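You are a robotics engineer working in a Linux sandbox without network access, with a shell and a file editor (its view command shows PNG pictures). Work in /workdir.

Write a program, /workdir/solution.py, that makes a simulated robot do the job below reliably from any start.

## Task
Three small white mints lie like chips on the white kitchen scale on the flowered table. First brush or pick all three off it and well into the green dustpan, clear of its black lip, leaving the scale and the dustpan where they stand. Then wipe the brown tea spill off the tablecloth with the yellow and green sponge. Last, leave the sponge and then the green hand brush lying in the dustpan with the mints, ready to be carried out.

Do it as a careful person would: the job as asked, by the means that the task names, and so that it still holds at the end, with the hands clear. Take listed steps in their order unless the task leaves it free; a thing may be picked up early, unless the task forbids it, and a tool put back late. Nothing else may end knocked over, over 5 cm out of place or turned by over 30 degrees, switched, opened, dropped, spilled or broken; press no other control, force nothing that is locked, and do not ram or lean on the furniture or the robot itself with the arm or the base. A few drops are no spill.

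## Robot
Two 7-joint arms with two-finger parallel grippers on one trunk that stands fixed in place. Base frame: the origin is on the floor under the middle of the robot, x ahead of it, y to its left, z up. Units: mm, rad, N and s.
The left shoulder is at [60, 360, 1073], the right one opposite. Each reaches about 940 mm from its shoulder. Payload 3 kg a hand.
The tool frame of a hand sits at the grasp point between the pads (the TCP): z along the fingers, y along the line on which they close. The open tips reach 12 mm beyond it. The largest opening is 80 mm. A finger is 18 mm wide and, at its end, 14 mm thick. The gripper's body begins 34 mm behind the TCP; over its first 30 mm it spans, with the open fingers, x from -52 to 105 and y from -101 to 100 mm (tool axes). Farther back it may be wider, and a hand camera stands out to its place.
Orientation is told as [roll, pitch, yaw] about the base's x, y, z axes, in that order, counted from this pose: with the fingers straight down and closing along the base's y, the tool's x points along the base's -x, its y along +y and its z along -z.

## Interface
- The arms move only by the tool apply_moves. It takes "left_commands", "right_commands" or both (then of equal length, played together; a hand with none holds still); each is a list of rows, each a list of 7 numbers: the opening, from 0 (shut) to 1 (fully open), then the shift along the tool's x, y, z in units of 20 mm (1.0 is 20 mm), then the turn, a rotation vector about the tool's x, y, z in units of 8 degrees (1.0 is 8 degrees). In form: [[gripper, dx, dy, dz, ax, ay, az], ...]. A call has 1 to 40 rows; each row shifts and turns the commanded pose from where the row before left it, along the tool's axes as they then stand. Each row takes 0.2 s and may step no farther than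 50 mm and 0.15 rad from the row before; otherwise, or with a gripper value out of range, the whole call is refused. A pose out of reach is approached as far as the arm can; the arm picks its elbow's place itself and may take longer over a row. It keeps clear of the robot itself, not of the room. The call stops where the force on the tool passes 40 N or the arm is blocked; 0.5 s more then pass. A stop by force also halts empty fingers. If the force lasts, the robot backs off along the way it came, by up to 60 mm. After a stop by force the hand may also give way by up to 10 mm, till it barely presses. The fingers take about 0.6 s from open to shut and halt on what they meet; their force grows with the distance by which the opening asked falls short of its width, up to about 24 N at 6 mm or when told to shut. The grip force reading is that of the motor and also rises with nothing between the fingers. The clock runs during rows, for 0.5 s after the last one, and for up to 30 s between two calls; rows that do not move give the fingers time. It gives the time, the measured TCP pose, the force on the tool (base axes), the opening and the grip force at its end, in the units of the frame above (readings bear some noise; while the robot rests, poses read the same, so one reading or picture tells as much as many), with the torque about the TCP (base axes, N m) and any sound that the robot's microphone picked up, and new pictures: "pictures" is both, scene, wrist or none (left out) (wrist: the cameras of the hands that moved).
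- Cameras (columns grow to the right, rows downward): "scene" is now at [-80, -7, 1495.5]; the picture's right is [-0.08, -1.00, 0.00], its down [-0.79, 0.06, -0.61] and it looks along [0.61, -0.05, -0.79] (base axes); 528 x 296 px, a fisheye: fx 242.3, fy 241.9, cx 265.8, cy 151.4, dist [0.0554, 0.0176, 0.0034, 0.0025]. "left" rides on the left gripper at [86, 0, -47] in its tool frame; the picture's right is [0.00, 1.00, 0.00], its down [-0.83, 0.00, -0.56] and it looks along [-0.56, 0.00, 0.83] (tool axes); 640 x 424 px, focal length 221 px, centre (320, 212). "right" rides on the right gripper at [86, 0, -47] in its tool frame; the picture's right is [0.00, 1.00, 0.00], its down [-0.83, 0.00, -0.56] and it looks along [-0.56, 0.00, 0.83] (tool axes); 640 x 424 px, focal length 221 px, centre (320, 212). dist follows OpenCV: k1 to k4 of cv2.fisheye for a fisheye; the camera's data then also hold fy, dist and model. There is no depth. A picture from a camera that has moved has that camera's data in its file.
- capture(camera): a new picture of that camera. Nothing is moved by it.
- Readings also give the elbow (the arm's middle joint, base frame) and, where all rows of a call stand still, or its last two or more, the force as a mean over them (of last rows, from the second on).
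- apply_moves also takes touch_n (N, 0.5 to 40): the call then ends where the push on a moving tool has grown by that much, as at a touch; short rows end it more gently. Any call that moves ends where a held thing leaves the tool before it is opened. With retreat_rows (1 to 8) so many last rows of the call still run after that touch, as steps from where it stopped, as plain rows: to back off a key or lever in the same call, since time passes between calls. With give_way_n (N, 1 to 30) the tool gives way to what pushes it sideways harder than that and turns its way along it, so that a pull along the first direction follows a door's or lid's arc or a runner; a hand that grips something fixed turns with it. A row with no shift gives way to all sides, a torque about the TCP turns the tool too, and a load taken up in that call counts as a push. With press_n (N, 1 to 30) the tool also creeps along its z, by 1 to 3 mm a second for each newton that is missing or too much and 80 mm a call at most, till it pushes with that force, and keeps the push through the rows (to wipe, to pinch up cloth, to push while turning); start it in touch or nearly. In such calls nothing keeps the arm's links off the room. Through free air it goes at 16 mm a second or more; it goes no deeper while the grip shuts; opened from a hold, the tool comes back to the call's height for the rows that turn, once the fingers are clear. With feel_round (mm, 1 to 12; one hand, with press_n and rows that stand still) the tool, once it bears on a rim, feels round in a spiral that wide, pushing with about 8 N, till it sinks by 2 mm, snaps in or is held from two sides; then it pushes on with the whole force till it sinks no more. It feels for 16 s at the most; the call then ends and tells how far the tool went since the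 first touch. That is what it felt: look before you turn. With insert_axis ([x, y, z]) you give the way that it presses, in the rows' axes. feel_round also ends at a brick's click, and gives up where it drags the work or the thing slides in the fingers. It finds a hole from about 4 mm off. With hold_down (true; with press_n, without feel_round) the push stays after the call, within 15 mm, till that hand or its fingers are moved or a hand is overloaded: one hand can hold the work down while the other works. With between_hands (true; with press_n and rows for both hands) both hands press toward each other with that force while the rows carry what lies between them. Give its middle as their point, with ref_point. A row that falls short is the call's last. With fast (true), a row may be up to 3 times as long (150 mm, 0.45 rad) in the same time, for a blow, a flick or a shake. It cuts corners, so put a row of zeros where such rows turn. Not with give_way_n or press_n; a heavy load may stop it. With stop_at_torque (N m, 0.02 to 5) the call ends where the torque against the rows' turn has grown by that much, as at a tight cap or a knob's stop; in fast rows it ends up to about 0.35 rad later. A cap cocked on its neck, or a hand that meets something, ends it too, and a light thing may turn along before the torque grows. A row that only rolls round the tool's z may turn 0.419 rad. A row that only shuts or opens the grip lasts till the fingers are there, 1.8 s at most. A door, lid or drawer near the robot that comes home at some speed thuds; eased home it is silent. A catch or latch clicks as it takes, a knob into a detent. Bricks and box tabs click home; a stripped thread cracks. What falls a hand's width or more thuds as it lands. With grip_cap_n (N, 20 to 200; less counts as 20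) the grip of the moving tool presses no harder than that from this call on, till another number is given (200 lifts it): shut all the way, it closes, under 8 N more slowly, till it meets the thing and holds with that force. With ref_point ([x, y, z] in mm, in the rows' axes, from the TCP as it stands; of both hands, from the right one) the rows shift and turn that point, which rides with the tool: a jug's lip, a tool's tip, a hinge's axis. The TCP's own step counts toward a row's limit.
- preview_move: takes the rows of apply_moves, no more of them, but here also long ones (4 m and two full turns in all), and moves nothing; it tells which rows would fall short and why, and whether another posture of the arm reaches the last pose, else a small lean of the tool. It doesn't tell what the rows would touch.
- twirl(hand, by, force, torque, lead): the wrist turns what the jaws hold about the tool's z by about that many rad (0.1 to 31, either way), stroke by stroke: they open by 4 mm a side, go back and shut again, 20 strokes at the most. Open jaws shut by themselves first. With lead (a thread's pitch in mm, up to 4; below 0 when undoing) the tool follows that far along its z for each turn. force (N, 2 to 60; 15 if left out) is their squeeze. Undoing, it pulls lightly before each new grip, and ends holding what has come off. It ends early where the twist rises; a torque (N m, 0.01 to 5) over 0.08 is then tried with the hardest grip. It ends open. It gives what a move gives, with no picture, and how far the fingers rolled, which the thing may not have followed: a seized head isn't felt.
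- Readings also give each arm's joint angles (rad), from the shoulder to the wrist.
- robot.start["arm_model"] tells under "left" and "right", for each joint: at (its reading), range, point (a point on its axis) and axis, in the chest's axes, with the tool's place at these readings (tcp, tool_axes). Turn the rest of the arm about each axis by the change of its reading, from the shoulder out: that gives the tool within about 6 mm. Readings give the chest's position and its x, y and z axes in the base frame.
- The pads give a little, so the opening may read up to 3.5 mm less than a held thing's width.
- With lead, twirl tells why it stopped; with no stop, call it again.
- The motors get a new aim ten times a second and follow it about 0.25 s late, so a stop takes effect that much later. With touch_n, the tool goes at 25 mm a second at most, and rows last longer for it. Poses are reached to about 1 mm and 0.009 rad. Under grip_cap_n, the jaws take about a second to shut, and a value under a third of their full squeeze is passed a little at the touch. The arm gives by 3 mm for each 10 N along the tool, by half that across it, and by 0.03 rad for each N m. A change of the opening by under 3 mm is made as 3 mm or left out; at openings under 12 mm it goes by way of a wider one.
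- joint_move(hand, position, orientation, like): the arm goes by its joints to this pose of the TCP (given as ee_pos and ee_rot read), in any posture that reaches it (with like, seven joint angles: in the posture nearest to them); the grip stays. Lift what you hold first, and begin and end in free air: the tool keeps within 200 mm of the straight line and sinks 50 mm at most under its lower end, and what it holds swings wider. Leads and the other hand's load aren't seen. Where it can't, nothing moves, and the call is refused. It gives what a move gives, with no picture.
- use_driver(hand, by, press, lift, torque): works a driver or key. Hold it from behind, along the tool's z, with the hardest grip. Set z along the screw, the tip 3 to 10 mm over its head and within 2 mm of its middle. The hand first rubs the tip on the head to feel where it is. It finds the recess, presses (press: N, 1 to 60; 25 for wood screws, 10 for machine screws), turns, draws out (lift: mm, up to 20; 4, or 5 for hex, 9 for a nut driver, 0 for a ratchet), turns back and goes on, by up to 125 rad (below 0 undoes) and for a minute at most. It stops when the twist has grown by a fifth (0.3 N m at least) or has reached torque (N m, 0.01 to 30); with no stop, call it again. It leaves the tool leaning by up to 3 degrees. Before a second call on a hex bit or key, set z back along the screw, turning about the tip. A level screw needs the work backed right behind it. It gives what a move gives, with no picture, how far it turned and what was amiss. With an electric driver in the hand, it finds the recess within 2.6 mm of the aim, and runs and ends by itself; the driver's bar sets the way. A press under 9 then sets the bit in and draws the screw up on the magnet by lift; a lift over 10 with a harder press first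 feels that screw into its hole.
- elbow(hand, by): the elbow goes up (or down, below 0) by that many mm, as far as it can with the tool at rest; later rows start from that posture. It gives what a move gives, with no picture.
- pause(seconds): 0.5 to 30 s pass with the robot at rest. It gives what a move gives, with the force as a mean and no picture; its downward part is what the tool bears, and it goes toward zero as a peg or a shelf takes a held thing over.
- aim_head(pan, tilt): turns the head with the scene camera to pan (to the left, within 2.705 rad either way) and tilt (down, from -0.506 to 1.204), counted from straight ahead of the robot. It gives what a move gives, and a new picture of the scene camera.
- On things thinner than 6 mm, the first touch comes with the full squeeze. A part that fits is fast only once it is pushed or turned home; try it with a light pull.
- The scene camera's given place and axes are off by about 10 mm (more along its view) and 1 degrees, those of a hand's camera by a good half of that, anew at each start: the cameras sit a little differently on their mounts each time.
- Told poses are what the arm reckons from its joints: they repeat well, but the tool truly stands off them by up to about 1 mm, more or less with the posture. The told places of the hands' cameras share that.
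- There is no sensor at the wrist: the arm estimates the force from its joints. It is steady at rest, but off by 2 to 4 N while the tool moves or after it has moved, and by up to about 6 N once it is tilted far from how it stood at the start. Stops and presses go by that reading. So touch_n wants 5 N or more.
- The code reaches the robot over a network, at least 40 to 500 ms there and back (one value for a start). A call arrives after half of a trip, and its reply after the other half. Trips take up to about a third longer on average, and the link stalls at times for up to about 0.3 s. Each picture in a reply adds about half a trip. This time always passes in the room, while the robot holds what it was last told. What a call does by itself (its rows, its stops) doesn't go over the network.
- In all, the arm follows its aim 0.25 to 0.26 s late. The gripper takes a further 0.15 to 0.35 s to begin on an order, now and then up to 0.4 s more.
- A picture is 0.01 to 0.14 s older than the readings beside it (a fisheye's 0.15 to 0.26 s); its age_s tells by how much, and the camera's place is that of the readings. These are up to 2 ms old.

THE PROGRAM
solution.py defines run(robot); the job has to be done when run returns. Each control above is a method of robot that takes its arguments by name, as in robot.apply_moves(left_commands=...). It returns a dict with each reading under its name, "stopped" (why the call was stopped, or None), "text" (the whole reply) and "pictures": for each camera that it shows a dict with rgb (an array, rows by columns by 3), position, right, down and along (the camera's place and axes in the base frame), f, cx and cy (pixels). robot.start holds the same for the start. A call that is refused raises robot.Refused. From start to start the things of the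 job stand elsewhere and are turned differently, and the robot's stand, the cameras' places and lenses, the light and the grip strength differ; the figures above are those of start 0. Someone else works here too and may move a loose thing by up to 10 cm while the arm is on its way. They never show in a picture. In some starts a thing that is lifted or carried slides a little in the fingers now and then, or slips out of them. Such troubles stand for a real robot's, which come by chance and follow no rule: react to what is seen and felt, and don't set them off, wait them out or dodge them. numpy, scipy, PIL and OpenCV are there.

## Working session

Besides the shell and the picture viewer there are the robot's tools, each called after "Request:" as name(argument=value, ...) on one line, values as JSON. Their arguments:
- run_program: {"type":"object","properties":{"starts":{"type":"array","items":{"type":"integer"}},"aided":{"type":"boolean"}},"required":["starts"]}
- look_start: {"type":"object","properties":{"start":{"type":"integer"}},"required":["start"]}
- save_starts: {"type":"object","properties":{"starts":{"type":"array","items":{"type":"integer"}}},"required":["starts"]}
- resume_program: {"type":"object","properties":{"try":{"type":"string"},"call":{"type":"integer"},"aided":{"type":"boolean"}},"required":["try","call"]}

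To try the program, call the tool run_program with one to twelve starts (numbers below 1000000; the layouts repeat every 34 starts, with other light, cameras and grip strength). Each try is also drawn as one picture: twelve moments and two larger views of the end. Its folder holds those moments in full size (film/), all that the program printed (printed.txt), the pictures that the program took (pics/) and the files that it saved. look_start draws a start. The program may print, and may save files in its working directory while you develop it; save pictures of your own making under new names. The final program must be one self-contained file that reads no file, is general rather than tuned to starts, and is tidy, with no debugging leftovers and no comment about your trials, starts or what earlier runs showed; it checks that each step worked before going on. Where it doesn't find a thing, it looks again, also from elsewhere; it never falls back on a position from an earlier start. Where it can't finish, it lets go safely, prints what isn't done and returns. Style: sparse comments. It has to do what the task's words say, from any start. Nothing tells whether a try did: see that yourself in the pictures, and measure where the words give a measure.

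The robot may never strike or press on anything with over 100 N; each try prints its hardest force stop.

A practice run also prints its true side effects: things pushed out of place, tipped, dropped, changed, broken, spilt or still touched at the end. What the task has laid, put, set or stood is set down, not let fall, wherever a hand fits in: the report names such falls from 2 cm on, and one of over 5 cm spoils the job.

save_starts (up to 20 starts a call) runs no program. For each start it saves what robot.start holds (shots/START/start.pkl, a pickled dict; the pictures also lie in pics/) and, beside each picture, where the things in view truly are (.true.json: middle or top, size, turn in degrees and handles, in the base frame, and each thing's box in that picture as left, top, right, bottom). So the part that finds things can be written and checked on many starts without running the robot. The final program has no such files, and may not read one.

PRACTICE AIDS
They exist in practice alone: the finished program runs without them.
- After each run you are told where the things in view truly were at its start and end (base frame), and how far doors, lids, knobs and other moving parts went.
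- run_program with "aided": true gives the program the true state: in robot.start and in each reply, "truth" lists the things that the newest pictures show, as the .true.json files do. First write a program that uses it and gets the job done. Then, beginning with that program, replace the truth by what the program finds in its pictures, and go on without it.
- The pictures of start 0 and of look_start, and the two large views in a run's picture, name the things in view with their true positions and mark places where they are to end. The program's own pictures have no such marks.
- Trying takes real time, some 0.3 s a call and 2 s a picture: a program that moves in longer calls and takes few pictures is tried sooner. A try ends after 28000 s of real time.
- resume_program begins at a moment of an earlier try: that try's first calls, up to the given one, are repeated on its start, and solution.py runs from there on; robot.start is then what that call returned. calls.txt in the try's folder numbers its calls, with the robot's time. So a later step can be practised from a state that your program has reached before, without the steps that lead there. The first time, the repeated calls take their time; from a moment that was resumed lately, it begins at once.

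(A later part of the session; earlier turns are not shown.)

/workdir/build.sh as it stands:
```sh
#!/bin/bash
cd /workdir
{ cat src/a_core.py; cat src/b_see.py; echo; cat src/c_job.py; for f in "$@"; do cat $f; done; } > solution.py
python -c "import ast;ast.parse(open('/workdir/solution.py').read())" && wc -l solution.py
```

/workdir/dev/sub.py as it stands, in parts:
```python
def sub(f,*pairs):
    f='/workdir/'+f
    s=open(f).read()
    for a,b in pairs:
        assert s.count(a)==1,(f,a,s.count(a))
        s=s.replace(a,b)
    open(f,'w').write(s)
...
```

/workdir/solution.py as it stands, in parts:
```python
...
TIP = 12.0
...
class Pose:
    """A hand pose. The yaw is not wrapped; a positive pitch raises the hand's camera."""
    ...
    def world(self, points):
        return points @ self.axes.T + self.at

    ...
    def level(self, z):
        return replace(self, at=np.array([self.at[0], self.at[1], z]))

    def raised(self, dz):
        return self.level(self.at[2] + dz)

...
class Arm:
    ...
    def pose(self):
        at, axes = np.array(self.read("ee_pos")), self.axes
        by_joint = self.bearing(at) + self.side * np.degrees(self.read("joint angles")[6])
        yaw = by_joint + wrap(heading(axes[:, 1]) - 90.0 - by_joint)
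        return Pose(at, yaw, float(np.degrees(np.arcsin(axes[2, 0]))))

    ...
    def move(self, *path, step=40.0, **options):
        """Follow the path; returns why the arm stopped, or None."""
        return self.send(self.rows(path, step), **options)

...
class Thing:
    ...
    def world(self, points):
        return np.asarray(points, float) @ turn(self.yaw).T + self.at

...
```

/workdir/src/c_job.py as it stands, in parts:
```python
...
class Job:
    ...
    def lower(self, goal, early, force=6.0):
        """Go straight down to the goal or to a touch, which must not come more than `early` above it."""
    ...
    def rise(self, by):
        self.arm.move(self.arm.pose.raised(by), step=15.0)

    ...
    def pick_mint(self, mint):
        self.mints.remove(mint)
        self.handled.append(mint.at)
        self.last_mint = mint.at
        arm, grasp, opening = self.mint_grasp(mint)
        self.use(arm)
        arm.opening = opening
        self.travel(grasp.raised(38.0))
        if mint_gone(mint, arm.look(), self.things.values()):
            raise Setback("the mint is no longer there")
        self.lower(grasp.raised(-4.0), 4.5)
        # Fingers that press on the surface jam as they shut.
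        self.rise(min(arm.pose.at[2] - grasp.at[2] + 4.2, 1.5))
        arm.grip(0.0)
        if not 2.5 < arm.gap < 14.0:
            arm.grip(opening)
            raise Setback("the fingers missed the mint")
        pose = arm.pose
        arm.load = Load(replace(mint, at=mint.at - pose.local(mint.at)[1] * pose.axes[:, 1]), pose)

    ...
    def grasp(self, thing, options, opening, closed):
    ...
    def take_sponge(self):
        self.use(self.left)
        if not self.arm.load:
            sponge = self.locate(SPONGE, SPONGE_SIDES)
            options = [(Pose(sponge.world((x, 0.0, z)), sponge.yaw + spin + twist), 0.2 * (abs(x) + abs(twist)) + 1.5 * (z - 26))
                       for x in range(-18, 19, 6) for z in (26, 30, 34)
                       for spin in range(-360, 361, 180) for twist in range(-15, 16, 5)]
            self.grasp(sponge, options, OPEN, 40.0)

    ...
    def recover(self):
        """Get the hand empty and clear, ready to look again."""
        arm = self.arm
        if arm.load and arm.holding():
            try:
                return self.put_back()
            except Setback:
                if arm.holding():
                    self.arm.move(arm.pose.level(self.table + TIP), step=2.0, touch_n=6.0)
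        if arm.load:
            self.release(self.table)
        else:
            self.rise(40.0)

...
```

```bash
cd /workdir; ls runs | tail -30; ls runs | wc -l; d=$(ls -d runs/015* | head -1); ls $d; cat $d/printed.txt | head -30; cat dev/hook.py; awk 'length>120{print FILENAME": "FNR": "length}' src/*.py
```

```text
017_start70
017_start71
017_start72
017_start74
017_start77
018_start0
019_start43
019_start52
019_start53
019_start78
019_start79
019_start80
019_start81
019_start82
020_start43
020_start53
020_start78
020_start81
020_start83
020_start84
020_start85
020_start86
021_start102
021_start103
021_start43
021_start78
021_start81
021_start83
021_start84
021_start87
126
calls.txt
film
film.png
log.txt
pics
printed.txt
solution.py
views.pkl


# ---- dev hook ----
import pickle as _pk, time as _tm
_DEV=dict(views=[],truth=None)
def _fmt(p): return '(%.0f %.0f %.1f) yaw %.0f pitch %.0f'%(*p.at,p.yaw,p.pitch)
def _tr(names=('mint','sponge','hand brush','dustpan')):
    T=_DEV['truth'] or []
    return [(t['name'][:6],t['centre'],t.get('yaw'),t.get('tilt')) for t in T if t['name'] in names]
_send=Arm.send
def _s(self,rows,**o):
    t=_tm.time(); r=_send(self,rows,**o); d=self.reading
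    print('  %6.1f %s %d rows %s -> %s gap %.1f gf %.1f F %s %s [%.0fs]'%(d['time'],self.name[0],len(rows),o or '',_fmt(self.pose),self.gap,self.read('grip_force'),self.read('wrist_force'),('STOP '+r[:90]) if r else 'elb %.0f'%self.read('elbow')[2],_tm.time()-t))
    return r
Arm.send=_s
def _look(self):
    r=self.robot.capture(camera=self.name); pic=r['pictures'][self.name]
    _DEV['truth']=r.get('truth')
    ld=self.load and dict(shape=self.load.thing.shape.name,at=self.load.thing.at,yaw=self.load.thing.yaw,g=(self.load.grasp.at,self.load.grasp.yaw,self.load.grasp.pitch))
    _DEV['views'].append(dict(arm=self.name,pic=pic,gap=self.gap,at=self.pose.at,yaw=self.pose.yaw,axes=self.axes,truth=r.get('truth'),load=ld,mount=self.mount,tag=''))
    print('  look',len(_DEV['views'])-1,_tr())
    return View(self,pic)
Arm.look=_look
def _wrapf(name,show):
    f=globals()[name]
    def g(*a,**k):
        t=_tm.time(); r=f(*a,**k); print(' *',name,show(r),'[%.1fs]'%(_tm.time()-t)); return r
    globals()[name]=g
_wrapf('fit',lambda r:(r.shape.name,r.at.round(1).tolist(),round(r.yaw,1),round(r.score,2)))
_wrapf('find_mints',lambda r:[(m.at.round(1).tolist(),round(m.score,3)) for m in r])
_wrapf('find_spill',lambda r:None if r is None else (len(r),r.min(0).round().tolist(),r.max(0).round().tolist()))
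_wrapf('calibrate',lambda r:r)
_wrapf('still_there',lambda r:r)
_wrapf('mint_gone',lambda r:r)
def _wrapm(name,show):
    f=getattr(Job,name)
    def g(*a,**k):
        t=_tm.time(); r=f(*a,**k); print(' *',name,show(r),'[%.1fs]'%(_tm.time()-t)); return r
    setattr(Job,name,g)
_wrapm('plan_strokes',lambda r:[(_fmt(a),_fmt(b)) for a,b in r])
_wrapm('tea_left',len)
_ch=Job.choose
def _choose(self,arm,options,gap,floor,load=None,*a,**k):
    t=_tm.time(); r=_ch(self,arm,options,gap,floor,load,*a,**k)
    print(' * choose',arm.name,r and (_fmt(r),'room %.1f slack %.0f'%(self.room([r],gap,floor,load)[0],arm.slack(r))),'[%.1fs]'%(_tm.time()-t)); return r
Job.choose=_choose
_run=run
def run(robot):
    try: _run(robot)
    finally:
        _pk.dump(_DEV['views'],open('views.pkl','wb')); _LOG.close()
import builtins as _bi
_LOG=open('log.txt','w')
def print(*a):
    _bi.print(*a,file=_LOG,flush=True)
    if not str(a[0]).startswith((' ','Done')): _bi.print(*a)
src/c_job.py: 351: 129
```

```bash
cd /workdir; grep -h "Setback\|Stopped" runs/*/printed.txt | sed 's/[0-9]\+/N/g' | sort | uniq -c | sort -rn; grep -l "moved\|no longer" runs/*/printed.txt; cat runs/015_start34/calls.txt | head -8
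```

```text
     78 Setback: the mint slipped out
     67 Setback: a mint lies where the hands cannot get at it
     39 Setback: the mint is no longer there
     10 Setback: the fingers missed the mint
      9 Stopped, as a mint cannot be found or reached. Not done: putting the mints in the dustpan; wiping up the tea; leaving the sponge in the dustpan; leaving the brush in the dustpan.
      9 Stopped, as MINTS OK. Not done: wiping up the tea; leaving the sponge in the dustpan; leaving the brush in the dustpan.
      7 Stopped, as a mint lies where the hands cannot get at it. Not done: putting the mints in the dustpan; wiping up the tea; leaving the sponge in the dustpan; leaving the brush in the dustpan.
      7 Setback: the left hand did not get down
      6 Stopped, as there were too many setbacks. Not done: putting the mints in the dustpan; wiping up the tea; leaving the sponge in the dustpan; leaving the brush in the dustpan.
      4 Stopped, as the sponge lies where the hand cannot get at it. Not done: leaving the sponge in the dustpan; leaving the brush in the dustpan.
      4 Setback: cannot find all three mints
      3 Setback: the sponge slipped out
      2 Stopped, as the sponge cannot get at the tea. Not done: wiping up the tea; leaving the sponge in the dustpan; leaving the brush in the dustpan.
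      2 Setback: the left hand was stopped on its way: stopped in row N (left hand): the held thing left the tool; the commanded pose is now the measured one
      2 Setback: the fingers missed the sponge
      1 Setback: the sponge is not seen in the dustpan
      1 Setback: not all mints are seen in the dustpan
runs/008_start12/printed.txt
runs/009_start14/printed.txt
runs/009_start7/printed.txt
runs/013_start0/printed.txt
runs/013_start11/printed.txt
runs/013_start13/printed.txt
runs/013_start3/printed.txt
runs/013_start5/printed.txt
runs/013_start9/printed.txt
runs/014_start38/printed.txt
runs/019_start53/printed.txt
runs/019_start82/printed.txt
runs/020_start53/printed.txt
runs/021_start102/printed.txt
runs/021_start103/printed.txt
runs/021_start84/printed.txtcat: runs/015_start34/calls.txt: No such file or directory
```

```bash
cd /workdir; for f in $(grep -l "moved\|no longer" runs/*/printed.txt); do echo "== $f"; grep "Setback\|Stopped" $f | cut -c1-70 | uniq -c | head -8; done; ls runs | sed 's/_.*//' | uniq -c
```

```text
== runs/008_start12/printed.txt
      1 Setback: the mint is no longer there
== runs/009_start14/printed.txt
      1 Setback: the mint is no longer there
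== runs/009_start7/printed.txt
      1 Setback: the mint is no longer there
== runs/013_start0/printed.txt
      2 Setback: the mint slipped out
      2 Setback: cannot find all three mints
      2 Setback: the left hand did not get down
      4 Setback: the mint is no longer there
      2 Setback: cannot find all three mints
      1 Stopped, as there were too many setbacks. Not done: putting the mints 
== runs/013_start11/printed.txt
      1 Setback: the mint is no longer there
      2 Setback: the mint slipped out
== runs/013_start13/printed.txt
      1 Setback: the mint slipped out
      1 Setback: the mint is no longer there
      4 Setback: the left hand did not get down
      1 Setback: the mint slipped out
      1 Stopped, as a mint lies where the hands cannot get at it. Not done: pu
== runs/013_start3/printed.txt
      1 Setback: the mint slipped out
      1 Setback: the mint is no longer there
      1 Setback: the mint slipped out
== runs/013_start5/printed.txt
      1 Setback: the mint slipped out
     11 Setback: the mint is no longer there
      1 Stopped, as there were too many setbacks. Not done: putting the mints 
== runs/013_start9/printed.txt
      1 Setback: the mint slipped out
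     11 Setback: the mint is no longer there
      1 Stopped, as there were too many setbacks. Not done: putting the mints 
== runs/014_start38/printed.txt
      1 Setback: the mint slipped out
      1 Setback: the mint is no longer there
      1 Setback: the sponge slipped out
      1 Stopped, as the sponge lies where the hand cannot get at it. Not done:
== runs/019_start53/printed.txt
      1 Setback: the mint is no longer there
      1 Setback: the mint slipped out
      4 Setback: a mint lies where the hands cannot get at it
      1 Stopped, as a mint cannot be found or reached. Not done: putting the m
== runs/019_start82/printed.txt
      1 Setback: the mint is no longer there
      2 Setback: the mint slipped out
== runs/020_start53/printed.txt
      1 Setback: the mint is no longer there
      3 Setback: the mint slipped out
      1 Stopped, as MINTS OK. Not done: wiping up the tea; leaving the sponge 
== runs/021_start102/printed.txt
      1 Setback: the mint is no longer there
      3 Setback: the mint slipped out
      1 Stopped, as MINTS OK. Not done: wiping up the tea; leaving the sponge 
== runs/021_start103/printed.txt
      1 Setback: the mint slipped out
      1 Setback: the mint is no longer there
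      2 Setback: the mint slipped out
      1 Stopped, as MINTS OK. Not done: wiping up the tea; leaving the sponge 
== runs/021_start84/printed.txt
      1 Setback: the mint slipped out
      1 Setback: the mint is no longer there
      2 Setback: the mint slipped out
      1 Stopped, as MINTS OK. Not done: wiping up the tea; leaving the sponge 
      1 002
      1 003
      1 004
      1 005
     10 006
      3 007
     10 008
     12 009
      4 010
      6 011
      4 012
      8 013
      8 014
     12 015
     12 016
      8 017
      1 018
      8 019
      8 020
      8 021
```

```bash
cd /workdir; cat dev/sub.py; python - <<'E'
import sys; sys.path.insert(0,'dev')
from sub import sub
sub('src/c_job.py',
("""        self.lower(grasp.raised(-4.0), 4.5)
        # Fingers that press on the surface jam as they shut.
        self.rise(min(arm.pose.at[2] - grasp.at[2] + 4.2, 1.5))
""","""        self.lower(grasp.raised(-3.0), 3.5)
        # Fingers that press on the surface jam as they shut.
        self.rise(min(arm.pose.at[2] - grasp.at[2] + 3.5, 1.5))
"""),
("""            options = [(Pose(sponge.world((x, 0.0, z)), sponge.yaw + spin + twist), 0.2 * (abs(x) + abs(twist)) + 1.5 * (z - 26))
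                       for x in range(-18, 19, 6) for z in (26, 30, 34)
""","""            options = [(Pose(sponge.world((x, 0.0, 26.0 + z)), sponge.yaw + spin + twist),
                        0.2 * (abs(x) + abs(twist)) + 1.5 * z)
                       for x in range(-18, 19, 6) for z in (0, 4, 8)
"""),
("self.arm.move(arm.pose.level(self.table + TIP)","arm.move(arm.pose.level(self.table + TIP)"))
E
./build.sh dev/hook.py; python -m pyflakes solution.py 2>&1 | head
```

```text
def sub(f,*pairs):
    f='/workdir/'+f
    s=open(f).read()
    for a,b in pairs:
        assert s.count(a)==1,(f,a,s.count(a))
        s=s.replace(a,b)
    open(f,'w').write(s)
def between(f,a,b,new):
    f='/workdir/'+f
    s=open(f).read(); i=s.index(a); j=s.index(b,i) if b else len(s)
    open(f,'w').write(s[:i]+new+s[j:])
1171 solution.py
python3.13: No module named pyflakes
```

Request:
run_program(starts=[104,105,106,107,108,109,110,111,112,113,114,115])

```text
start 104: the program ran to its end; ended at 452 s after 188 calls; force stops 0; side effects: none; picture: runs/022_start104/film.png
truly, at the start (base frame, mm): mint middle [477.0, -151.0, 771.0], turned 64.0 degrees; dustpan middle [550.0, 242.0, 782.0], turned 90.0 degrees; mint middle [555.0, -230.0, 771.0], turned -167.0 degrees; mint middle [605.0, -172.0, 771.0], turned 28.0 degrees; sponge middle [506.0, 13.0, 766.0]; hand brush middle [750.0, 109.0, 789.0], turned 90.0 degrees; kitchen scale middle [570.0, -160.0, 759.0], turned 90.0 degrees; kitchen scale tare button middle [656.0, -105.0, 769.0], slid to -0.0 (shut 0.0, open 2.0); marker pen middle [800.0, 290.0, 759.0], turned 102.0 degrees; single paper bucket middle [853.0, -142.0, 824.0], turned 100.0 degrees; tied handle middle [772.0, 514.0, 836.0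]; finished bucket middle [770.0, 515.0, 825.0], turned 160.0 degrees; plastic bag middle [784.0, -366.0, 760.0]; long loose string middle [926.0, 206.0, 766.0]; paper bucket middle [748.0, -550.0, 840.0], turned 90.0 degrees; paper bucket middle [748.0, -550.0, 832.0], turned 30.0 degrees
truly, at the end (base frame, mm): mint middle [477.0, 231.0, 756.0], turned 55.0 degrees; dustpan middle [550.0, 242.0, 782.0], turned 90.0 degrees; mint middle [470.0, 299.0, 757.0], turned -153.0 degrees; mint middle [459.0, 262.0, 757.0], turned 124.0 degrees; sponge middle [608.0, 320.0, 770.0]; hand brush middle [518.0, 274.0, 792.0], turned -14.0 degrees
truly, parts that move: kitchen scale tare button slides from 0 (shut) to 2 (open) mm: -0 at the start, -0 to -0 on the way, -0 at the end
Setback: the mint is no longer there

start 105: the program ran to its end; ended at 352 s after 173 calls; force stops 0; side effects: none; picture: runs/022_start105/film.png
truly, at the start (base frame, mm): mint middle [627.0, -146.0, 771.0], turned 141.0 degrees; dustpan middle [550.0, 192.0, 782.0], turned 90.0 degrees; mint middle [477.0, -187.0, 771.0], turned -30.0 degrees; mint middle [623.0, -216.0, 771.0], turned -126.0 degrees; sponge middle [515.0, -39.0, 766.0]; hand brush middle [750.0, 60.0, 789.0], turned 90.0 degrees; marker pen middle [800.0, 240.0, 759.0], turned 102.0 degrees; kitchen scale middle [570.0, -210.0, 759.0], turned 90.0 degrees; kitchen scale tare button middle [656.0, -155.0, 769.0], slid to -0.0 (shut 0.0, open 2.0); single paper bucket middle [853.0, -191.0, 824.0], turned 101.0 degrees; tied handle middle [772.0, 465.0, 836.0]; finished bucket middle [770.0, 465.0, 825.0], turned 160.0 degrees; plastic bag middle [784.0, -415.0, 760.0]; paper bucket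 middle [748.0, -600.0, 840.0], turned 90.0 degrees; paper bucket middle [748.0, -600.0, 832.0], turned 30.0 degrees; long loose string middle [926.0, 156.0, 766.0]
truly, at the end (base frame, mm): mint middle [475.0, 185.0, 756.0], turned -125.0 degrees; dustpan middle [550.0, 192.0, 782.0], turned 90.0 degrees; mint middle [456.0, 210.0, 757.0], turned 69.0 degrees; mint middle [469.0, 247.0, 757.0], turned -116.0 degrees; sponge middle [606.0, 271.0, 770.0]; hand brush middle [517.0, 224.0, 792.0], turned -14.0 degrees
truly, parts that move: kitchen scale tare button slides from 0 (shut) to 2 (open) mm: -0 at the start, -0 to -0 on the way, -0 at the end

start 106: the program ran to its end; ended at 424 s after 195 calls; force stops 0; side effects: none; picture: runs/022_start106/film.png
truly, at the start (base frame, mm): mint middle [556.0, -315.0, 771.0], turned -61.0 degrees; dustpan middle [600.0, 142.0, 782.0], turned 90.0 degrees; mint middle [659.0, -314.0, 771.0], turned 175.0 degrees; mint middle [561.0, -221.0, 771.0], turned 136.0 degrees; sponge middle [488.0, -100.0, 766.0]; hand brush middle [780.0, 111.0, 789.0], turned 94.0 degrees; kitchen scale middle [620.0, -260.0, 759.0], turned 90.0 degrees; kitchen scale tare button middle [706.0, -205.0, 769.0], slid to -0.0 (shut 0.0, open 2.0); tied handle middle [822.0, 414.0, 836.0]; marker pen middle [850.0, 190.0, 759.0], turned 102.0 degrees; single paper bucket middle [903.0, -242.0, 824.0], turned 100.0 degrees; finished bucket middle [820.0, 415.0, 825.0], turned 160.0 degrees
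truly, at the end (base frame, mm): mint middle [509.0, 162.0, 757.0], turned 50.0 degrees; dustpan middle [600.0, 142.0, 782.0], turned 90.0 degrees; mint middle [521.0, 198.0, 757.0], turned -166.0 degrees; mint middle [527.0, 130.0, 756.0], turned 166.0 degrees; sponge middle [657.0, 220.0, 770.0]; hand brush middle [567.0, 174.0, 792.0], turned -14.0 degrees
truly, parts that move: kitchen scale tare button slides from 0 (shut) to 2 (open) mm: -0 at the start, -0 to -0 on the way, -0 at the end
Setback: the mint is no longer there

start 107: the program ran to its end; ended at 350 s after 181 calls; force stops 0; side effects: none; picture: runs/022_start107/film.png
truly, at the start (base frame, mm): mint middle [439.0, -146.0, 771.0], turned -56.0 degrees; dustpan middle [500.0, 192.0, 782.0], turned 90.0 degrees; mint middle [569.0, -243.0, 771.0], turned 2.0 degrees; mint middle [523.0, -246.0, 771.0], turned -166.0 degrees; sponge middle [455.0, -52.0, 766.0]; hand brush middle [678.0, 130.0, 789.0], turned -87.0 degrees; kitchen scale middle [520.0, -210.0, 759.0], turned 90.0 degrees; kitchen scale tare button middle [606.0, -155.0, 769.0], slid to -0.0 (shut 0.0, open 2.0); single paper bucket middle [803.0, -192.0, 824.0], turned 100.0 degrees; marker pen middle [750.0, 240.0, 759.0], turned 102.0 degrees; plastic bag middle [734.0, -416.0, 760.0]; tied handle middle [722.0, 464.0, 836.0]
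truly, at the end (base frame, mm): mint middle [428.0, 181.0, 756.0], turned -40.0 degrees; dustpan middle [500.0, 192.0, 782.0], turned 90.0 degrees; mint middle [421.0, 246.0, 757.0], turned 19.0 degrees; sponge middle [558.0, 271.0, 770.0]; hand brush middle [469.0, 224.0, 792.0], turned -13.0 degrees; paper bucket middle [698.0, -600.0, 840.0], turned 90.0 degrees; paper bucket middle [698.0, -600.0, 832.0], turned 30.0 degrees; paper bucket middle [698.0, -600.0, 824.0], turned 105.0 degrees; packing sleeve middle [698.0, -600.0, 845.0]
truly, parts that move: kitchen scale tare button slides from 0 (shut) to 2 (open) mm: -0 at the start, -0 to -0 on the way, -0 at the end

start 108: the program ran to its end; ended at 346 s after 184 calls; force stops 0; side effects: none; picture: runs/022_start108/film.png
truly, at the start (base frame, mm): mint middle [485.0, -336.0, 771.0], turned -83.0 degrees; dustpan middle [550.0, 142.0, 782.0], turned 90.0 degrees; mint middle [625.0, -182.0, 771.0], turned -56.0 degrees; mint middle [489.0, -241.0, 771.0], turned -119.0 degrees; sponge middle [458.0, -106.0, 766.0]; hand brush middle [727.0, 54.0, 789.0], turned 84.0 degrees; kitchen scale middle [570.0, -260.0, 759.0], turned 90.0 degrees; marker pen middle [800.0, 190.0, 759.0], turned 102.0 degrees; kitchen scale tare button middle [656.0, -205.0, 769.0], slid to -0.0 (shut 0.0, open 2.0); tied handle middle [772.0, 414.0, 836.0]; finished bucket middle [770.0, 415.0, 825.0], turned 160.0 degrees; paper bucket middle [748.0, -650.0, 840.0], turned 90.0 degrees; paper bucket middle [748.0, -650.0, 832.0], turned 30.0 degrees; plastic bag middle [784.0, -466.0, 760.0]; paper bucket middle [748.0, -650.0, 824.0], turned 105.0 degrees; single paper bucket middle [853.0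, -242.0, 824.0], turned 100.0 degrees
truly, at the end (base frame, mm): mint middle [469.0, 198.0, 757.0], turned -63.0 degrees; dustpan middle [550.0, 142.0, 782.0], turned 90.0 degrees; mint middle [475.0, 131.0, 756.0], turned 46.0 degrees; mint middle [457.0, 161.0, 757.0], turned -15.0 degrees; sponge middle [606.0, 221.0, 770.0]; hand brush middle [517.0, 172.0, 792.0], turned -14.0 degrees
truly, parts that move: kitchen scale tare button slides from 0 (shut) to 2 (open) mm: -0 at the start, -0 to -0 on the way, -0 at the end

start 109: the program ran to its end; ended at 347 s after 172 calls; force stops 0; side effects: none; picture: runs/022_start109/film.png
truly, at the start (base frame, mm): mint middle [545.0, -282.0, 771.0], turned 114.0 degrees; dustpan middle [550.0, 142.0, 782.0], turned 90.0 degrees; mint middle [482.0, -228.0, 771.0], turned -99.0 degrees; mint middle [625.0, -227.0, 771.0], turned 123.0 degrees; sponge middle [470.0, -80.0, 766.0]; hand brush middle [750.0, 10.0, 789.0], turned 90.0 degrees; kitchen scale middle [570.0, -260.0, 759.0], turned 90.0 degrees; kitchen scale tare button middle [656.0, -205.0, 769.0], slid to -0.0 (shut 0.0, open 2.0); marker pen middle [800.0, 190.0, 759.0], turned 102.0 degrees; single paper bucket middle [853.0, -241.0, 824.0], turned 101.0 degrees; tied handle middle [772.0, 415.0, 836.0]; finished bucket middle [770.0, 415.0, 825.0], turned 160.0 degrees; plastic bag middle [784.0, -465.0, 760.0]; long loose string middle [926.0, 106.0, 766.0]; long loose string middle [937.0, 124.0, 762.0]; paper bucket middle [748.0, -650.0, 840.0], turned 90.0 degrees
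truly, at the end (base frame, mm): mint middle [470.0, 201.0, 757.0], turned 128.0 degrees; dustpan middle [550.0, 142.0, 782.0], turned 90.0 degrees; mint middle [477.0, 136.0, 756.0], turned -58.0 degrees; mint middle [458.0, 164.0, 757.0], turned -115.0 degrees; sponge middle [608.0, 221.0, 770.0]; hand brush middle [517.0, 175.0, 792.0], turned -14.0 degrees
truly, parts that move: kitchen scale tare button slides from 0 (shut) to 2 (open) mm: -0 at the start, -0 to -0 on the way, -0 at the end

start 110: the program ran to its end; ended at 344 s after 181 calls; force stops 0; side effects: none; picture: runs/022_start110/film.png
truly, at the start (base frame, mm): mint middle [619.0, -256.0, 771.0], turned 110.0 degrees; dustpan middle [550.0, 192.0, 782.0], turned 90.0 degrees; mint middle [547.0, -242.0, 771.0], turned 71.0 degrees; mint middle [569.0, -276.0, 771.0], turned 53.0 degrees; sponge middle [510.0, -44.0, 766.0]; hand brush middle [750.0, 59.0, 789.0], turned 90.0 degrees; marker pen middle [800.0, 240.0, 759.0], turned 102.0 degrees; kitchen scale middle [570.0, -210.0, 759.0], turned 90.0 degrees; tied handle middle [772.0, 464.0, 836.0]; paper bucket middle [748.0, -600.0, 840.0], turned 90.0 degrees; kitchen scale tare button middle [656.0, -155.0, 769.0], slid to -0.0 (shut 0.0, open 2.0); paper bucket middle [748.0, -600.0, 832.0], turned 30.0 degrees; finished bucket middle [770.0, 465.0, 825.0], turned 160.0 degrees; paper bucket middle [748.0, -600.0, 824.0], turned 105.0 degrees; packing sleeve middle [748.0, -600.0, 845.0]
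truly, at the end (base frame, mm): mint middle [458.0, 213.0, 757.0], turned -139.0 degrees; dustpan middle [550.0, 192.0, 782.0], turned 90.0 degrees; mint middle [476.0, 183.0, 756.0], turned 84.0 degrees; mint middle [469.0, 250.0, 757.0], turned 70.0 degrees; sponge middle [607.0, 271.0, 770.0]; hand brush middle [518.0, 225.0, 792.0], turned -14.0 degrees
truly, parts that move: kitchen scale tare button slides from 0 (shut) to 2 (open) mm: -0 at the start, -0 to -0 on the way, -0 at the end

start 111: the program ran to its end; ended at 351 s after 175 calls; force stops 0; side effects: none; picture: runs/022_start111/film.png
truly, at the start (base frame, mm): mint middle [606.0, -193.0, 771.0], turned 121.0 degrees; dustpan middle [600.0, 142.0, 782.0], turned 90.0 degrees; mint middle [678.0, -237.0, 771.0], turned 122.0 degrees; mint middle [539.0, -245.0, 771.0], turned -158.0 degrees; sponge middle [521.0, -106.0, 766.0]; hand brush middle [800.0, 10.0, 789.0], turned 90.0 degrees; marker pen middle [850.0, 190.0, 759.0], turned 102.0 degrees; tied handle middle [822.0, 415.0, 836.0]; finished bucket middle [820.0, 415.0, 825.0], turned 160.0 degrees; kitchen scale middle [620.0, -260.0, 759.0], turned 90.0 degrees; kitchen scale tare button middle [706.0, -205.0, 769.0], slid to -0.0 (shut 0.0, open 2.0); long loose string middle [976.0, 106.0, 766.0]
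truly, at the end (base frame, mm): mint middle [527.0, 133.0, 756.0], turned 149.0 degrees; dustpan middle [600.0, 142.0, 782.0], turned 90.0 degrees; mint middle [505.0, 162.0, 757.0], turned -133.0 degrees; mint middle [520.0, 201.0, 757.0], turned -142.0 degrees; sponge middle [656.0, 221.0, 770.0]; hand brush middle [568.0, 173.0, 792.0], turned -14.0 degrees
truly, parts that move: kitchen scale tare button slides from 0 (shut) to 2 (open) mm: -0 at the start, -0 to -0 on the way, -0 at the end

start 112: the program ran to its end; ended at 356 s after 172 calls; force stops 1, the hardest at 40 N; side effects: none; picture: runs/022_start112/film.png
truly, at the start (base frame, mm): mint middle [556.0, -140.0, 771.0], turned 169.0 degrees; dustpan middle [500.0, 192.0, 782.0], turned 90.0 degrees; mint middle [509.0, -136.0, 771.0], turned -121.0 degrees; mint middle [564.0, -287.0, 771.0], turned 60.0 degrees; sponge middle [420.0, -30.0, 766.0]; hand brush middle [700.0, 60.0, 789.0], turned 90.0 degrees; tied handle middle [722.0, 465.0, 836.0]; marker pen middle [750.0, 240.0, 759.0], turned 102.0 degrees; finished bucket middle [720.0, 465.0, 825.0], turned 160.0 degrees; single paper bucket middle [803.0, -191.0, 824.0], turned 101.0 degrees; paper bucket middle [698.0, -600.0, 840.0], turned 90.0 degrees; kitchen scale middle [520.0, -210.0, 759.0], turned 90.0 degrees; paper bucket middle [698.0, -600.0, 832.0], turned 30.0 degrees; kitchen scale tare button middle [606.0, -155.0, 769.0], slid to -0.0 (shut 0.0, open 2.0); plastic bag middle [734.0, -415.0, 760.0]; paper bucket middle [698.0, -600.0, 824.0], turned 105.0 degrees
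truly, at the end (base frame, mm): mint middle [407.0, 210.0, 757.0], turned -65.0 degrees; dustpan middle [500.0, 192.0, 782.0], turned 90.0 degrees; mint middle [425.0, 180.0, 756.0], turned -70.0 degrees; mint middle [420.0, 245.0, 757.0], turned 81.0 degrees; sponge middle [555.0, 272.0, 770.0]; hand brush middle [467.0, 223.0, 792.0], turned -13.0 degrees; paper bucket middle [698.0, -600.0, 840.0], turned 90.0 degrees; paper bucket middle [698.0, -600.0, 832.0], turned 30.0 degrees; paper bucket middle [698.0, -600.0, 824.0], turned 105.0 degrees; packing sleeve middle [698.0, -600.0, 845.0]
truly, parts that move: kitchen scale tare button slides from 0 (shut) to 2 (open) mm: -0 at the start, -0 to -0 on the way, -0 at the end

start 113: the program ran to its end; ended at 329 s after 173 calls; force stops 0; side effects: none; picture: runs/022_start113/film.png
truly, at the start (base frame, mm): mint middle [537.0, -103.0, 771.0], turned 87.0 degrees; dustpan middle [600.0, 242.0, 782.0], turned 90.0 degrees; mint middle [621.0, -217.0, 771.0], turned 173.0 degrees; mint middle [616.0, -154.0, 771.0], turned 28.0 degrees; sponge middle [543.0, 4.0, 766.0]; hand brush middle [800.0, 110.0, 789.0], turned 90.0 degrees; kitchen scale middle [620.0, -160.0, 759.0], turned 90.0 degrees; kitchen scale tare button middle [706.0, -105.0, 769.0], slid to -0.0 (shut 0.0, open 2.0)
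truly, at the end (base frame, mm): mint middle [526.0, 233.0, 756.0], turned 109.0 degrees; dustpan middle [600.0, 242.0, 782.0], turned 90.0 degrees; mint middle [515.0, 287.0, 757.0], turned 152.0 degrees; mint middle [500.0, 263.0, 757.0], turned 138.0 degrees; sponge middle [657.0, 320.0, 770.0]; hand brush middle [567.0, 274.0, 792.0], turned -14.0 degrees
truly, parts that move: kitchen scale tare button slides from 0 (shut) to 2 (open) mm: -0 at the start, -0 to -0 on the way, -0 at the end

start 114: the program ran to its end; ended at 349 s after 178 calls; force stops 0; side effects: none; picture: runs/022_start114/film.png
truly, at the start (base frame, mm): mint middle [557.0, -202.0, 771.0], turned -140.0 degrees; dustpan middle [550.0, 192.0, 782.0], turned 90.0 degrees; mint middle [475.0, -284.0, 771.0], turned -68.0 degrees; mint middle [607.0, -212.0, 771.0], turned -73.0 degrees; sponge middle [505.0, -60.0, 766.0]; hand brush middle [730.0, 193.0, 789.0], turned -85.0 degrees; kitchen scale middle [570.0, -210.0, 759.0], turned 90.0 degrees; kitchen scale tare button middle [656.0, -155.0, 769.0], slid to -0.0 (shut 0.0, open 2.0); single paper bucket middle [853.0, -192.0, 824.0], turned 100.0 degrees; marker pen middle [800.0, 240.0, 759.0], turned 102.0 degrees; plastic bag middle [784.0, -416.0, 760.0]; tied handle middle [772.0, 464.0, 836.0]; finished bucket middle [770.0, 465.0, 825.0], turned 160.0 degrees
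truly, at the end (base frame, mm): dustpan middle [550.0, 192.0, 782.0], turned 90.0 degrees; mint middle [473.0, 248.0, 757.0], turned -52.0 degrees; sponge middle [608.0, 267.0, 770.0]; hand brush middle [512.0, 224.0, 792.0], turned -14.0 degrees
truly, parts that move: kitchen scale tare button slides from 0 (shut) to 2 (open) mm: -0 at the start, -0 to -0 on the way, -0 at the end

start 115: the program ran to its end; ended at 354 s after 174 calls; force stops 0; side effects: none; picture: runs/022_start115/film.png
truly, at the start (base frame, mm): mint middle [530.0, -201.0, 771.0], turned -131.0 degrees; dustpan middle [550.0, 192.0, 782.0], turned 90.0 degrees; mint middle [543.0, -286.0, 771.0], turned -69.0 degrees; mint middle [545.0, -136.0, 771.0], turned 50.0 degrees; sponge middle [532.0, -51.0, 766.0]; hand brush middle [733.0, 121.0, 789.0], turned -86.0 degrees; kitchen scale middle [570.0, -210.0, 759.0], turned 90.0 degrees; marker pen middle [800.0, 240.0, 759.0], turned 102.0 degrees; kitchen scale tare button middle [656.0, -155.0, 769.0], slid to -0.0 (shut 0.0, open 2.0); tied handle middle [772.0, 464.0, 836.0]; finished bucket middle [770.0, 465.0, 825.0], turned 160.0 degrees; single paper bucket middle [853.0, -192.0, 824.0], turned 100.0 degrees; long loose string middle [926.0, 156.0, 766.0]; long loose string middle [938.0, 174.0, 762.0]; long loose string middle [928.0, 78.0, 760.0]; long loose string middle [941.0, 290.0, 759.0]
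truly, at the end (base frame, mm): dustpan middle [550.0, 192.0, 782.0], turned 90.0 degrees; mint middle [471.0, 250.0, 757.0], turned -51.0 degrees; mint middle [476.0, 182.0, 756.0], turned 75.0 degrees; sponge middle [607.0, 272.0, 770.0]; hand brush middle [519.0, 224.0, 792.0], turned -14.0 degrees
truly, parts that move: kitchen scale tare button slides from 0 (shut) to 2 (open) mm: -0 at the start, -0 to -0 on the way, -0 at the end
```

View /workdir/runs/022_start114/film.png

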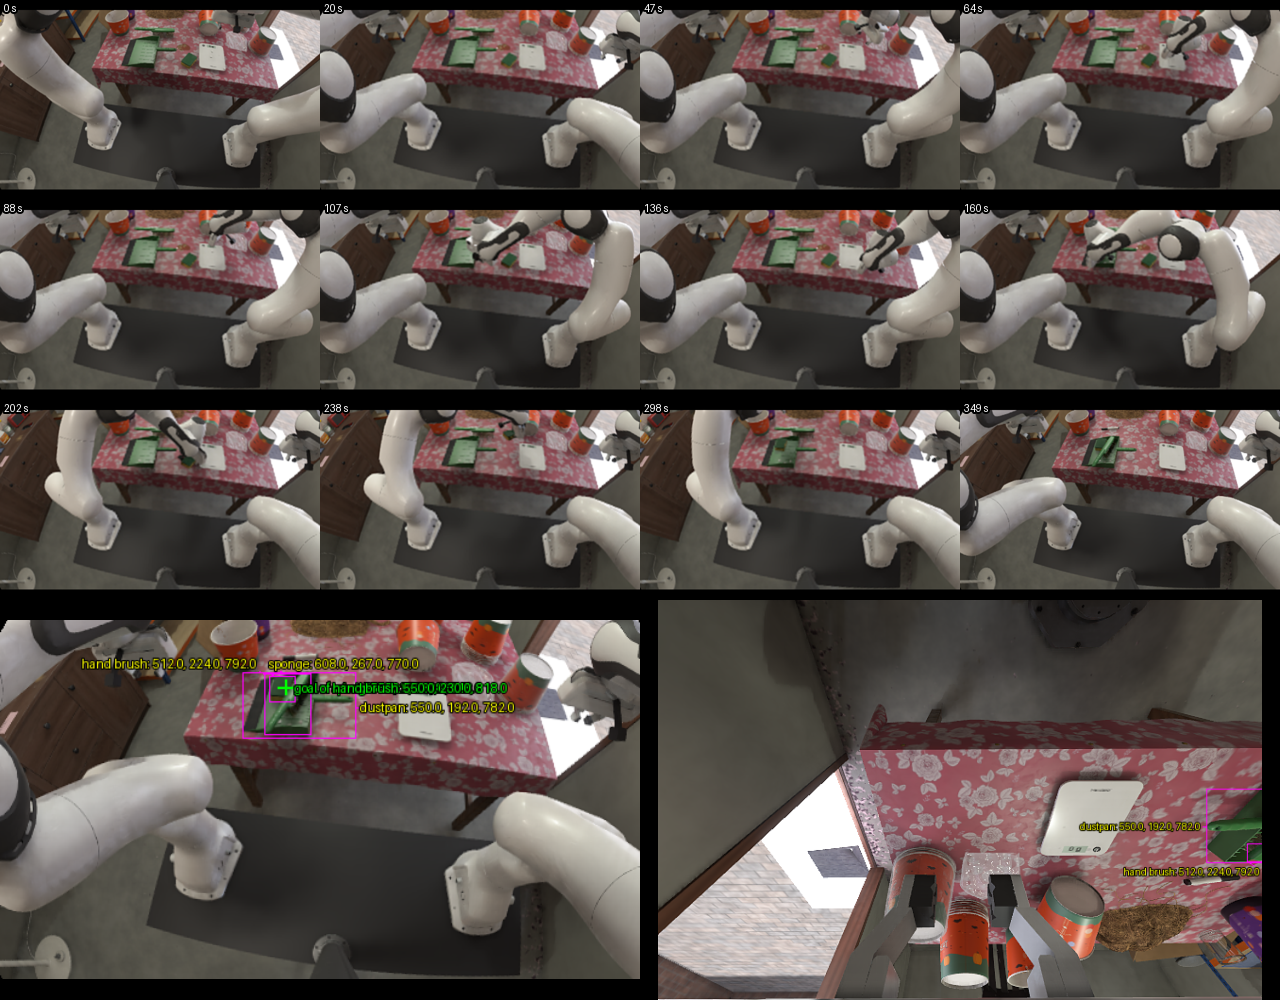

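```bash
cd /workdir; grep -n -B6 -A5 "STOP.*40\|STOP.*force" runs/022_start112/log.txt | cut -c1-220 | head -60; cat dev/vm.py; for s in 107 114 115; do grep "look" runs/022_start$s/log.txt | tail -1; done
```

```text
36- * choose right ('(510 -135 782.8) yaw 40 pitch 0', 'room 14.7 slack 132') [0.0s]
37-    55.5 r 17 rows  -> (510 -135 859.5) yaw 40 pitch 0 gap 36.3 gf 0.0 F [0.2, -0.7, -1.1] elb 1358 [4s]
38-    56.8 r 3 rows  -> (510 -136 821.0) yaw 40 pitch -0 gap 36.3 gf 0.1 F [0.7, -1.5, 0.0] elb 1341 [1s]
39-  look 11 []
40- * mint_gone False [0.0s]
41-    59.8 r 10 rows {'touch_n': 8.0} -> (509 -136 791.2) yaw 40 pitch -0 gap 36.3 gf 0.2 F [0.1, -0.9, -1.8] elb 1325 [2s]
42:    62.5 r 10 rows {'touch_n': 6.0} -> (510 -135 780.3) yaw 39 pitch 0 gap 36.3 gf 0.1 F [1.6, -0.5, -0.5] STOP stopped in row 10 (right hand): the force on the tool changed by as much as was asked; the [3s]
43-    63.8 r 3 rows  -> (510 -135 781.3) yaw 39 pitch 0 gap 36.3 gf 0.1 F [-0.9, -0.1, -1.0] elb 1319 [2s]
44-    65.9 r 1 rows {'grip_cap_n': 20.0} -> (510 -135 781.2) yaw 39 pitch 0 gap 10.5 gf 18.4 F [0.2, 1.3, -0.3] elb 1319 [2s]
45- * choose right ('(426 181 768.0) yaw 91 pitch 0', 'room 5.5 slack 146') [0.6s]
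46-    67.5 r 3 rows  -> (510 -135 787.4) yaw 39 pitch 0 gap 10.4 gf 18.7 F [-0.1, -0.5, -0.1] elb 1322 [2s]
47-    69.2 r 5 rows  -> (486 -91 787.3) yaw 49 pitch 0 gap 10.4 gf 18.3 F [0.5, -1.4, 0.3] elb 1321 [2s]
--
87-   128.4 r 3 rows  -> (408 211 859.6) yaw 163 pitch -0 gap 36.4 gf 0.1 F [-2.5, 0.2, -1.4] elb 1245 [1s]
88-   132.7 r 18 rows  -> (564 -287 859.3) yaw 53 pitch -0 gap 36.4 gf 0.0 F [-0.3, -0.7, -0.7] elb 1355 [3s]
89-   134.0 r 3 rows  -> (565 -285 821.0) yaw 54 pitch 0 gap 36.4 gf 0.2 F [1.5, -0.7, -0.8] elb 1337 [1s]
90-  look 13 []
91- * mint_gone False [0.0s]
92-   137.0 r 10 rows {'touch_n': 8.0} -> (564 -286 791.5) yaw 54 pitch -0 gap 36.4 gf 0.0 F [0.1, -1.8, -0.3] elb 1321 [2s]
93:   139.8 r 10 rows {'touch_n': 6.0} -> (565 -286 780.4) yaw 53 pitch -0 gap 36.4 gf 0.1 F [1.4, -0.2, 1.0] STOP stopped in row 10 (right hand): the force on the tool passed its limit at 40 N (the readin [3s]
94-   141.1 r 3 rows  -> (565 -286 781.5) yaw 53 pitch -0 gap 36.4 gf 0.1 F [0.5, -0.8, -0.1] elb 1315 [1s]
95-   143.4 r 1 rows {'grip_cap_n': 20.0} -> (565 -286 781.5) yaw 53 pitch -0 gap 10.4 gf 19.9 F [0.6, -0.7, -0.1] elb 1315 [2s]
96- * choose right ('(419 247 768.0) yaw 75 pitch 0', 'room 6.2 slack 94') [0.2s]
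97-   145.0 r 3 rows  -> (565 -286 787.2) yaw 53 pitch -0 gap 9.9 gf 18.7 F [2.3, -0.3, 0.5] elb 1319 [2s]
98-   147.9 r 11 rows  -> (482 -106 787.3) yaw 61 pitch -0 gap 9.9 gf 18.6 F [0.8, -2.3, -0.2] elb 1324 [3s]
--
194- * choose left ('(502 216 805.7) yaw -193 pitch -0', 'room 8.2 slack 34') [0.0s]
195-   323.6 l 3 rows  -> (699 95 824.5) yaw -90 pitch 0 gap 36.1 gf 41.0 F [0.7, -2.8, -4.2] elb 1246 [2s]
196-   325.4 l 6 rows  -> (654 123 824.7) yaw -113 pitch -0 gap 36.1 gf 41.0 F [-1.6, -2.2, -3.2] elb 1282 [3s]
197-   326.9 l 4 rows  -> (654 123 863.1) yaw -114 pitch 0 gap 36.1 gf 41.8 F [0.7, -1.9, -3.5] elb 1301 [2s]
198-   330.6 l 14 rows  -> (502 215 863.5) yaw -193 pitch -0 gap 36.0 gf 41.1 F [3.7, -2.4, -3.4] elb 1374 [5s]
199-   332.0 l 4 rows  -> (502 216 821.3) yaw -193 pitch -0 gap 36.0 gf 40.7 F [1.6, -2.0, -2.5] elb 1357 [2s]
200:   335.5 l 18 rows {'touch_n': 8.0} -> (502 215 806.2) yaw -193 pitch -0 gap 36.0 gf 41.0 F [2.5, -2.2, -1.0] STOP stopped in row 14 (left hand): the force on the tool changed by as much as was asked; the  [6s]
201-   336.8 l 1 rows {'grip_cap_n': 20.0} -> (502 216 806.2) yaw -193 pitch -0 gap 54.0 gf 0.1 F [2.1, -1.8, 0.0] elb 1349 [3s]
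202-   338.9 l 7 rows  -> (501 215 866.0) yaw -193 pitch -0 gap 54.0 gf 0.1 F [0.7, -1.8, 0.6] elb 1375 [2s]
203-   340.8 l 6 rows  -> (536 255 929.8) yaw -174 pitch -10 gap 54.0 gf 0.1 F [3.2, -2.4, -0.3] elb 1378 [2s]
204-  look 31 []
205-   344.6 l 14 rows  -> (502 287 929.3) yaw -94 pitch -10 gap 54.0 gf 0.0 F [0.9, -2.4, -0.8] elb 1393 [3s]
import pickle,sys,cv2,numpy as np
# vm.py cols scale run:idx,idx ...
ims=[]
for a in sys.argv[3:]:
    d,ii=a.split(':'); S=pickle.load(open(f'runs/{d}/views.pkl','rb'))
    for i in ii.split(','):
        im=S[int(i)]['pic']['rgb'][...,::-1].copy(); cv2.putText(im,f"{d} {i} {S[int(i)].get('tag','')}",(3,16),0,.6,(0,255,255),2); ims.append(im)
c=int(sys.argv[1])
while len(ims)%c: ims.append(ims[0]*0)
M=np.vstack([np.hstack(ims[i:i+c]) for i in range(0,len(ims),c)]); s=float(sys.argv[2])
cv2.imwrite('dev/m.png',cv2.resize(M,None,fx=s,fy=s,interpolation=cv2.INTER_AREA))
  look 34 []
  look 35 []
  look 34 []
```

```bash
cd /workdir; grep -h "calibrate" runs/02[12]*/log.txt runs/015*/log.txt | awk '{printf "%.1f ", $3}'; echo; grep -h "touch_n': 6.0.*STOP" runs/022*/log.txt | grep " r " | awk '{for(i=1;i<=NF;i++) if($i ~ /^7[78][0-9]\.[0-9]\)/) printf "%s ", $i}'; echo; python dev/vm.py 3 0.66 022_start107:32,33,34 022_start114:33,34,35 022_start115:32,33,34
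```

```text
750.1 750.1 750.3 750.4 750.5 749.9 750.3 749.4 749.9 750.6 749.9 750.6 750.3 749.0 750.2 750.3 749.5 749.9 749.4 751.1 751.2 750.3 750.8 749.9 749.4 750.5 750.5 750.1 750.1 750.5 750.2 749.5 
780.3) 780.4) 
```

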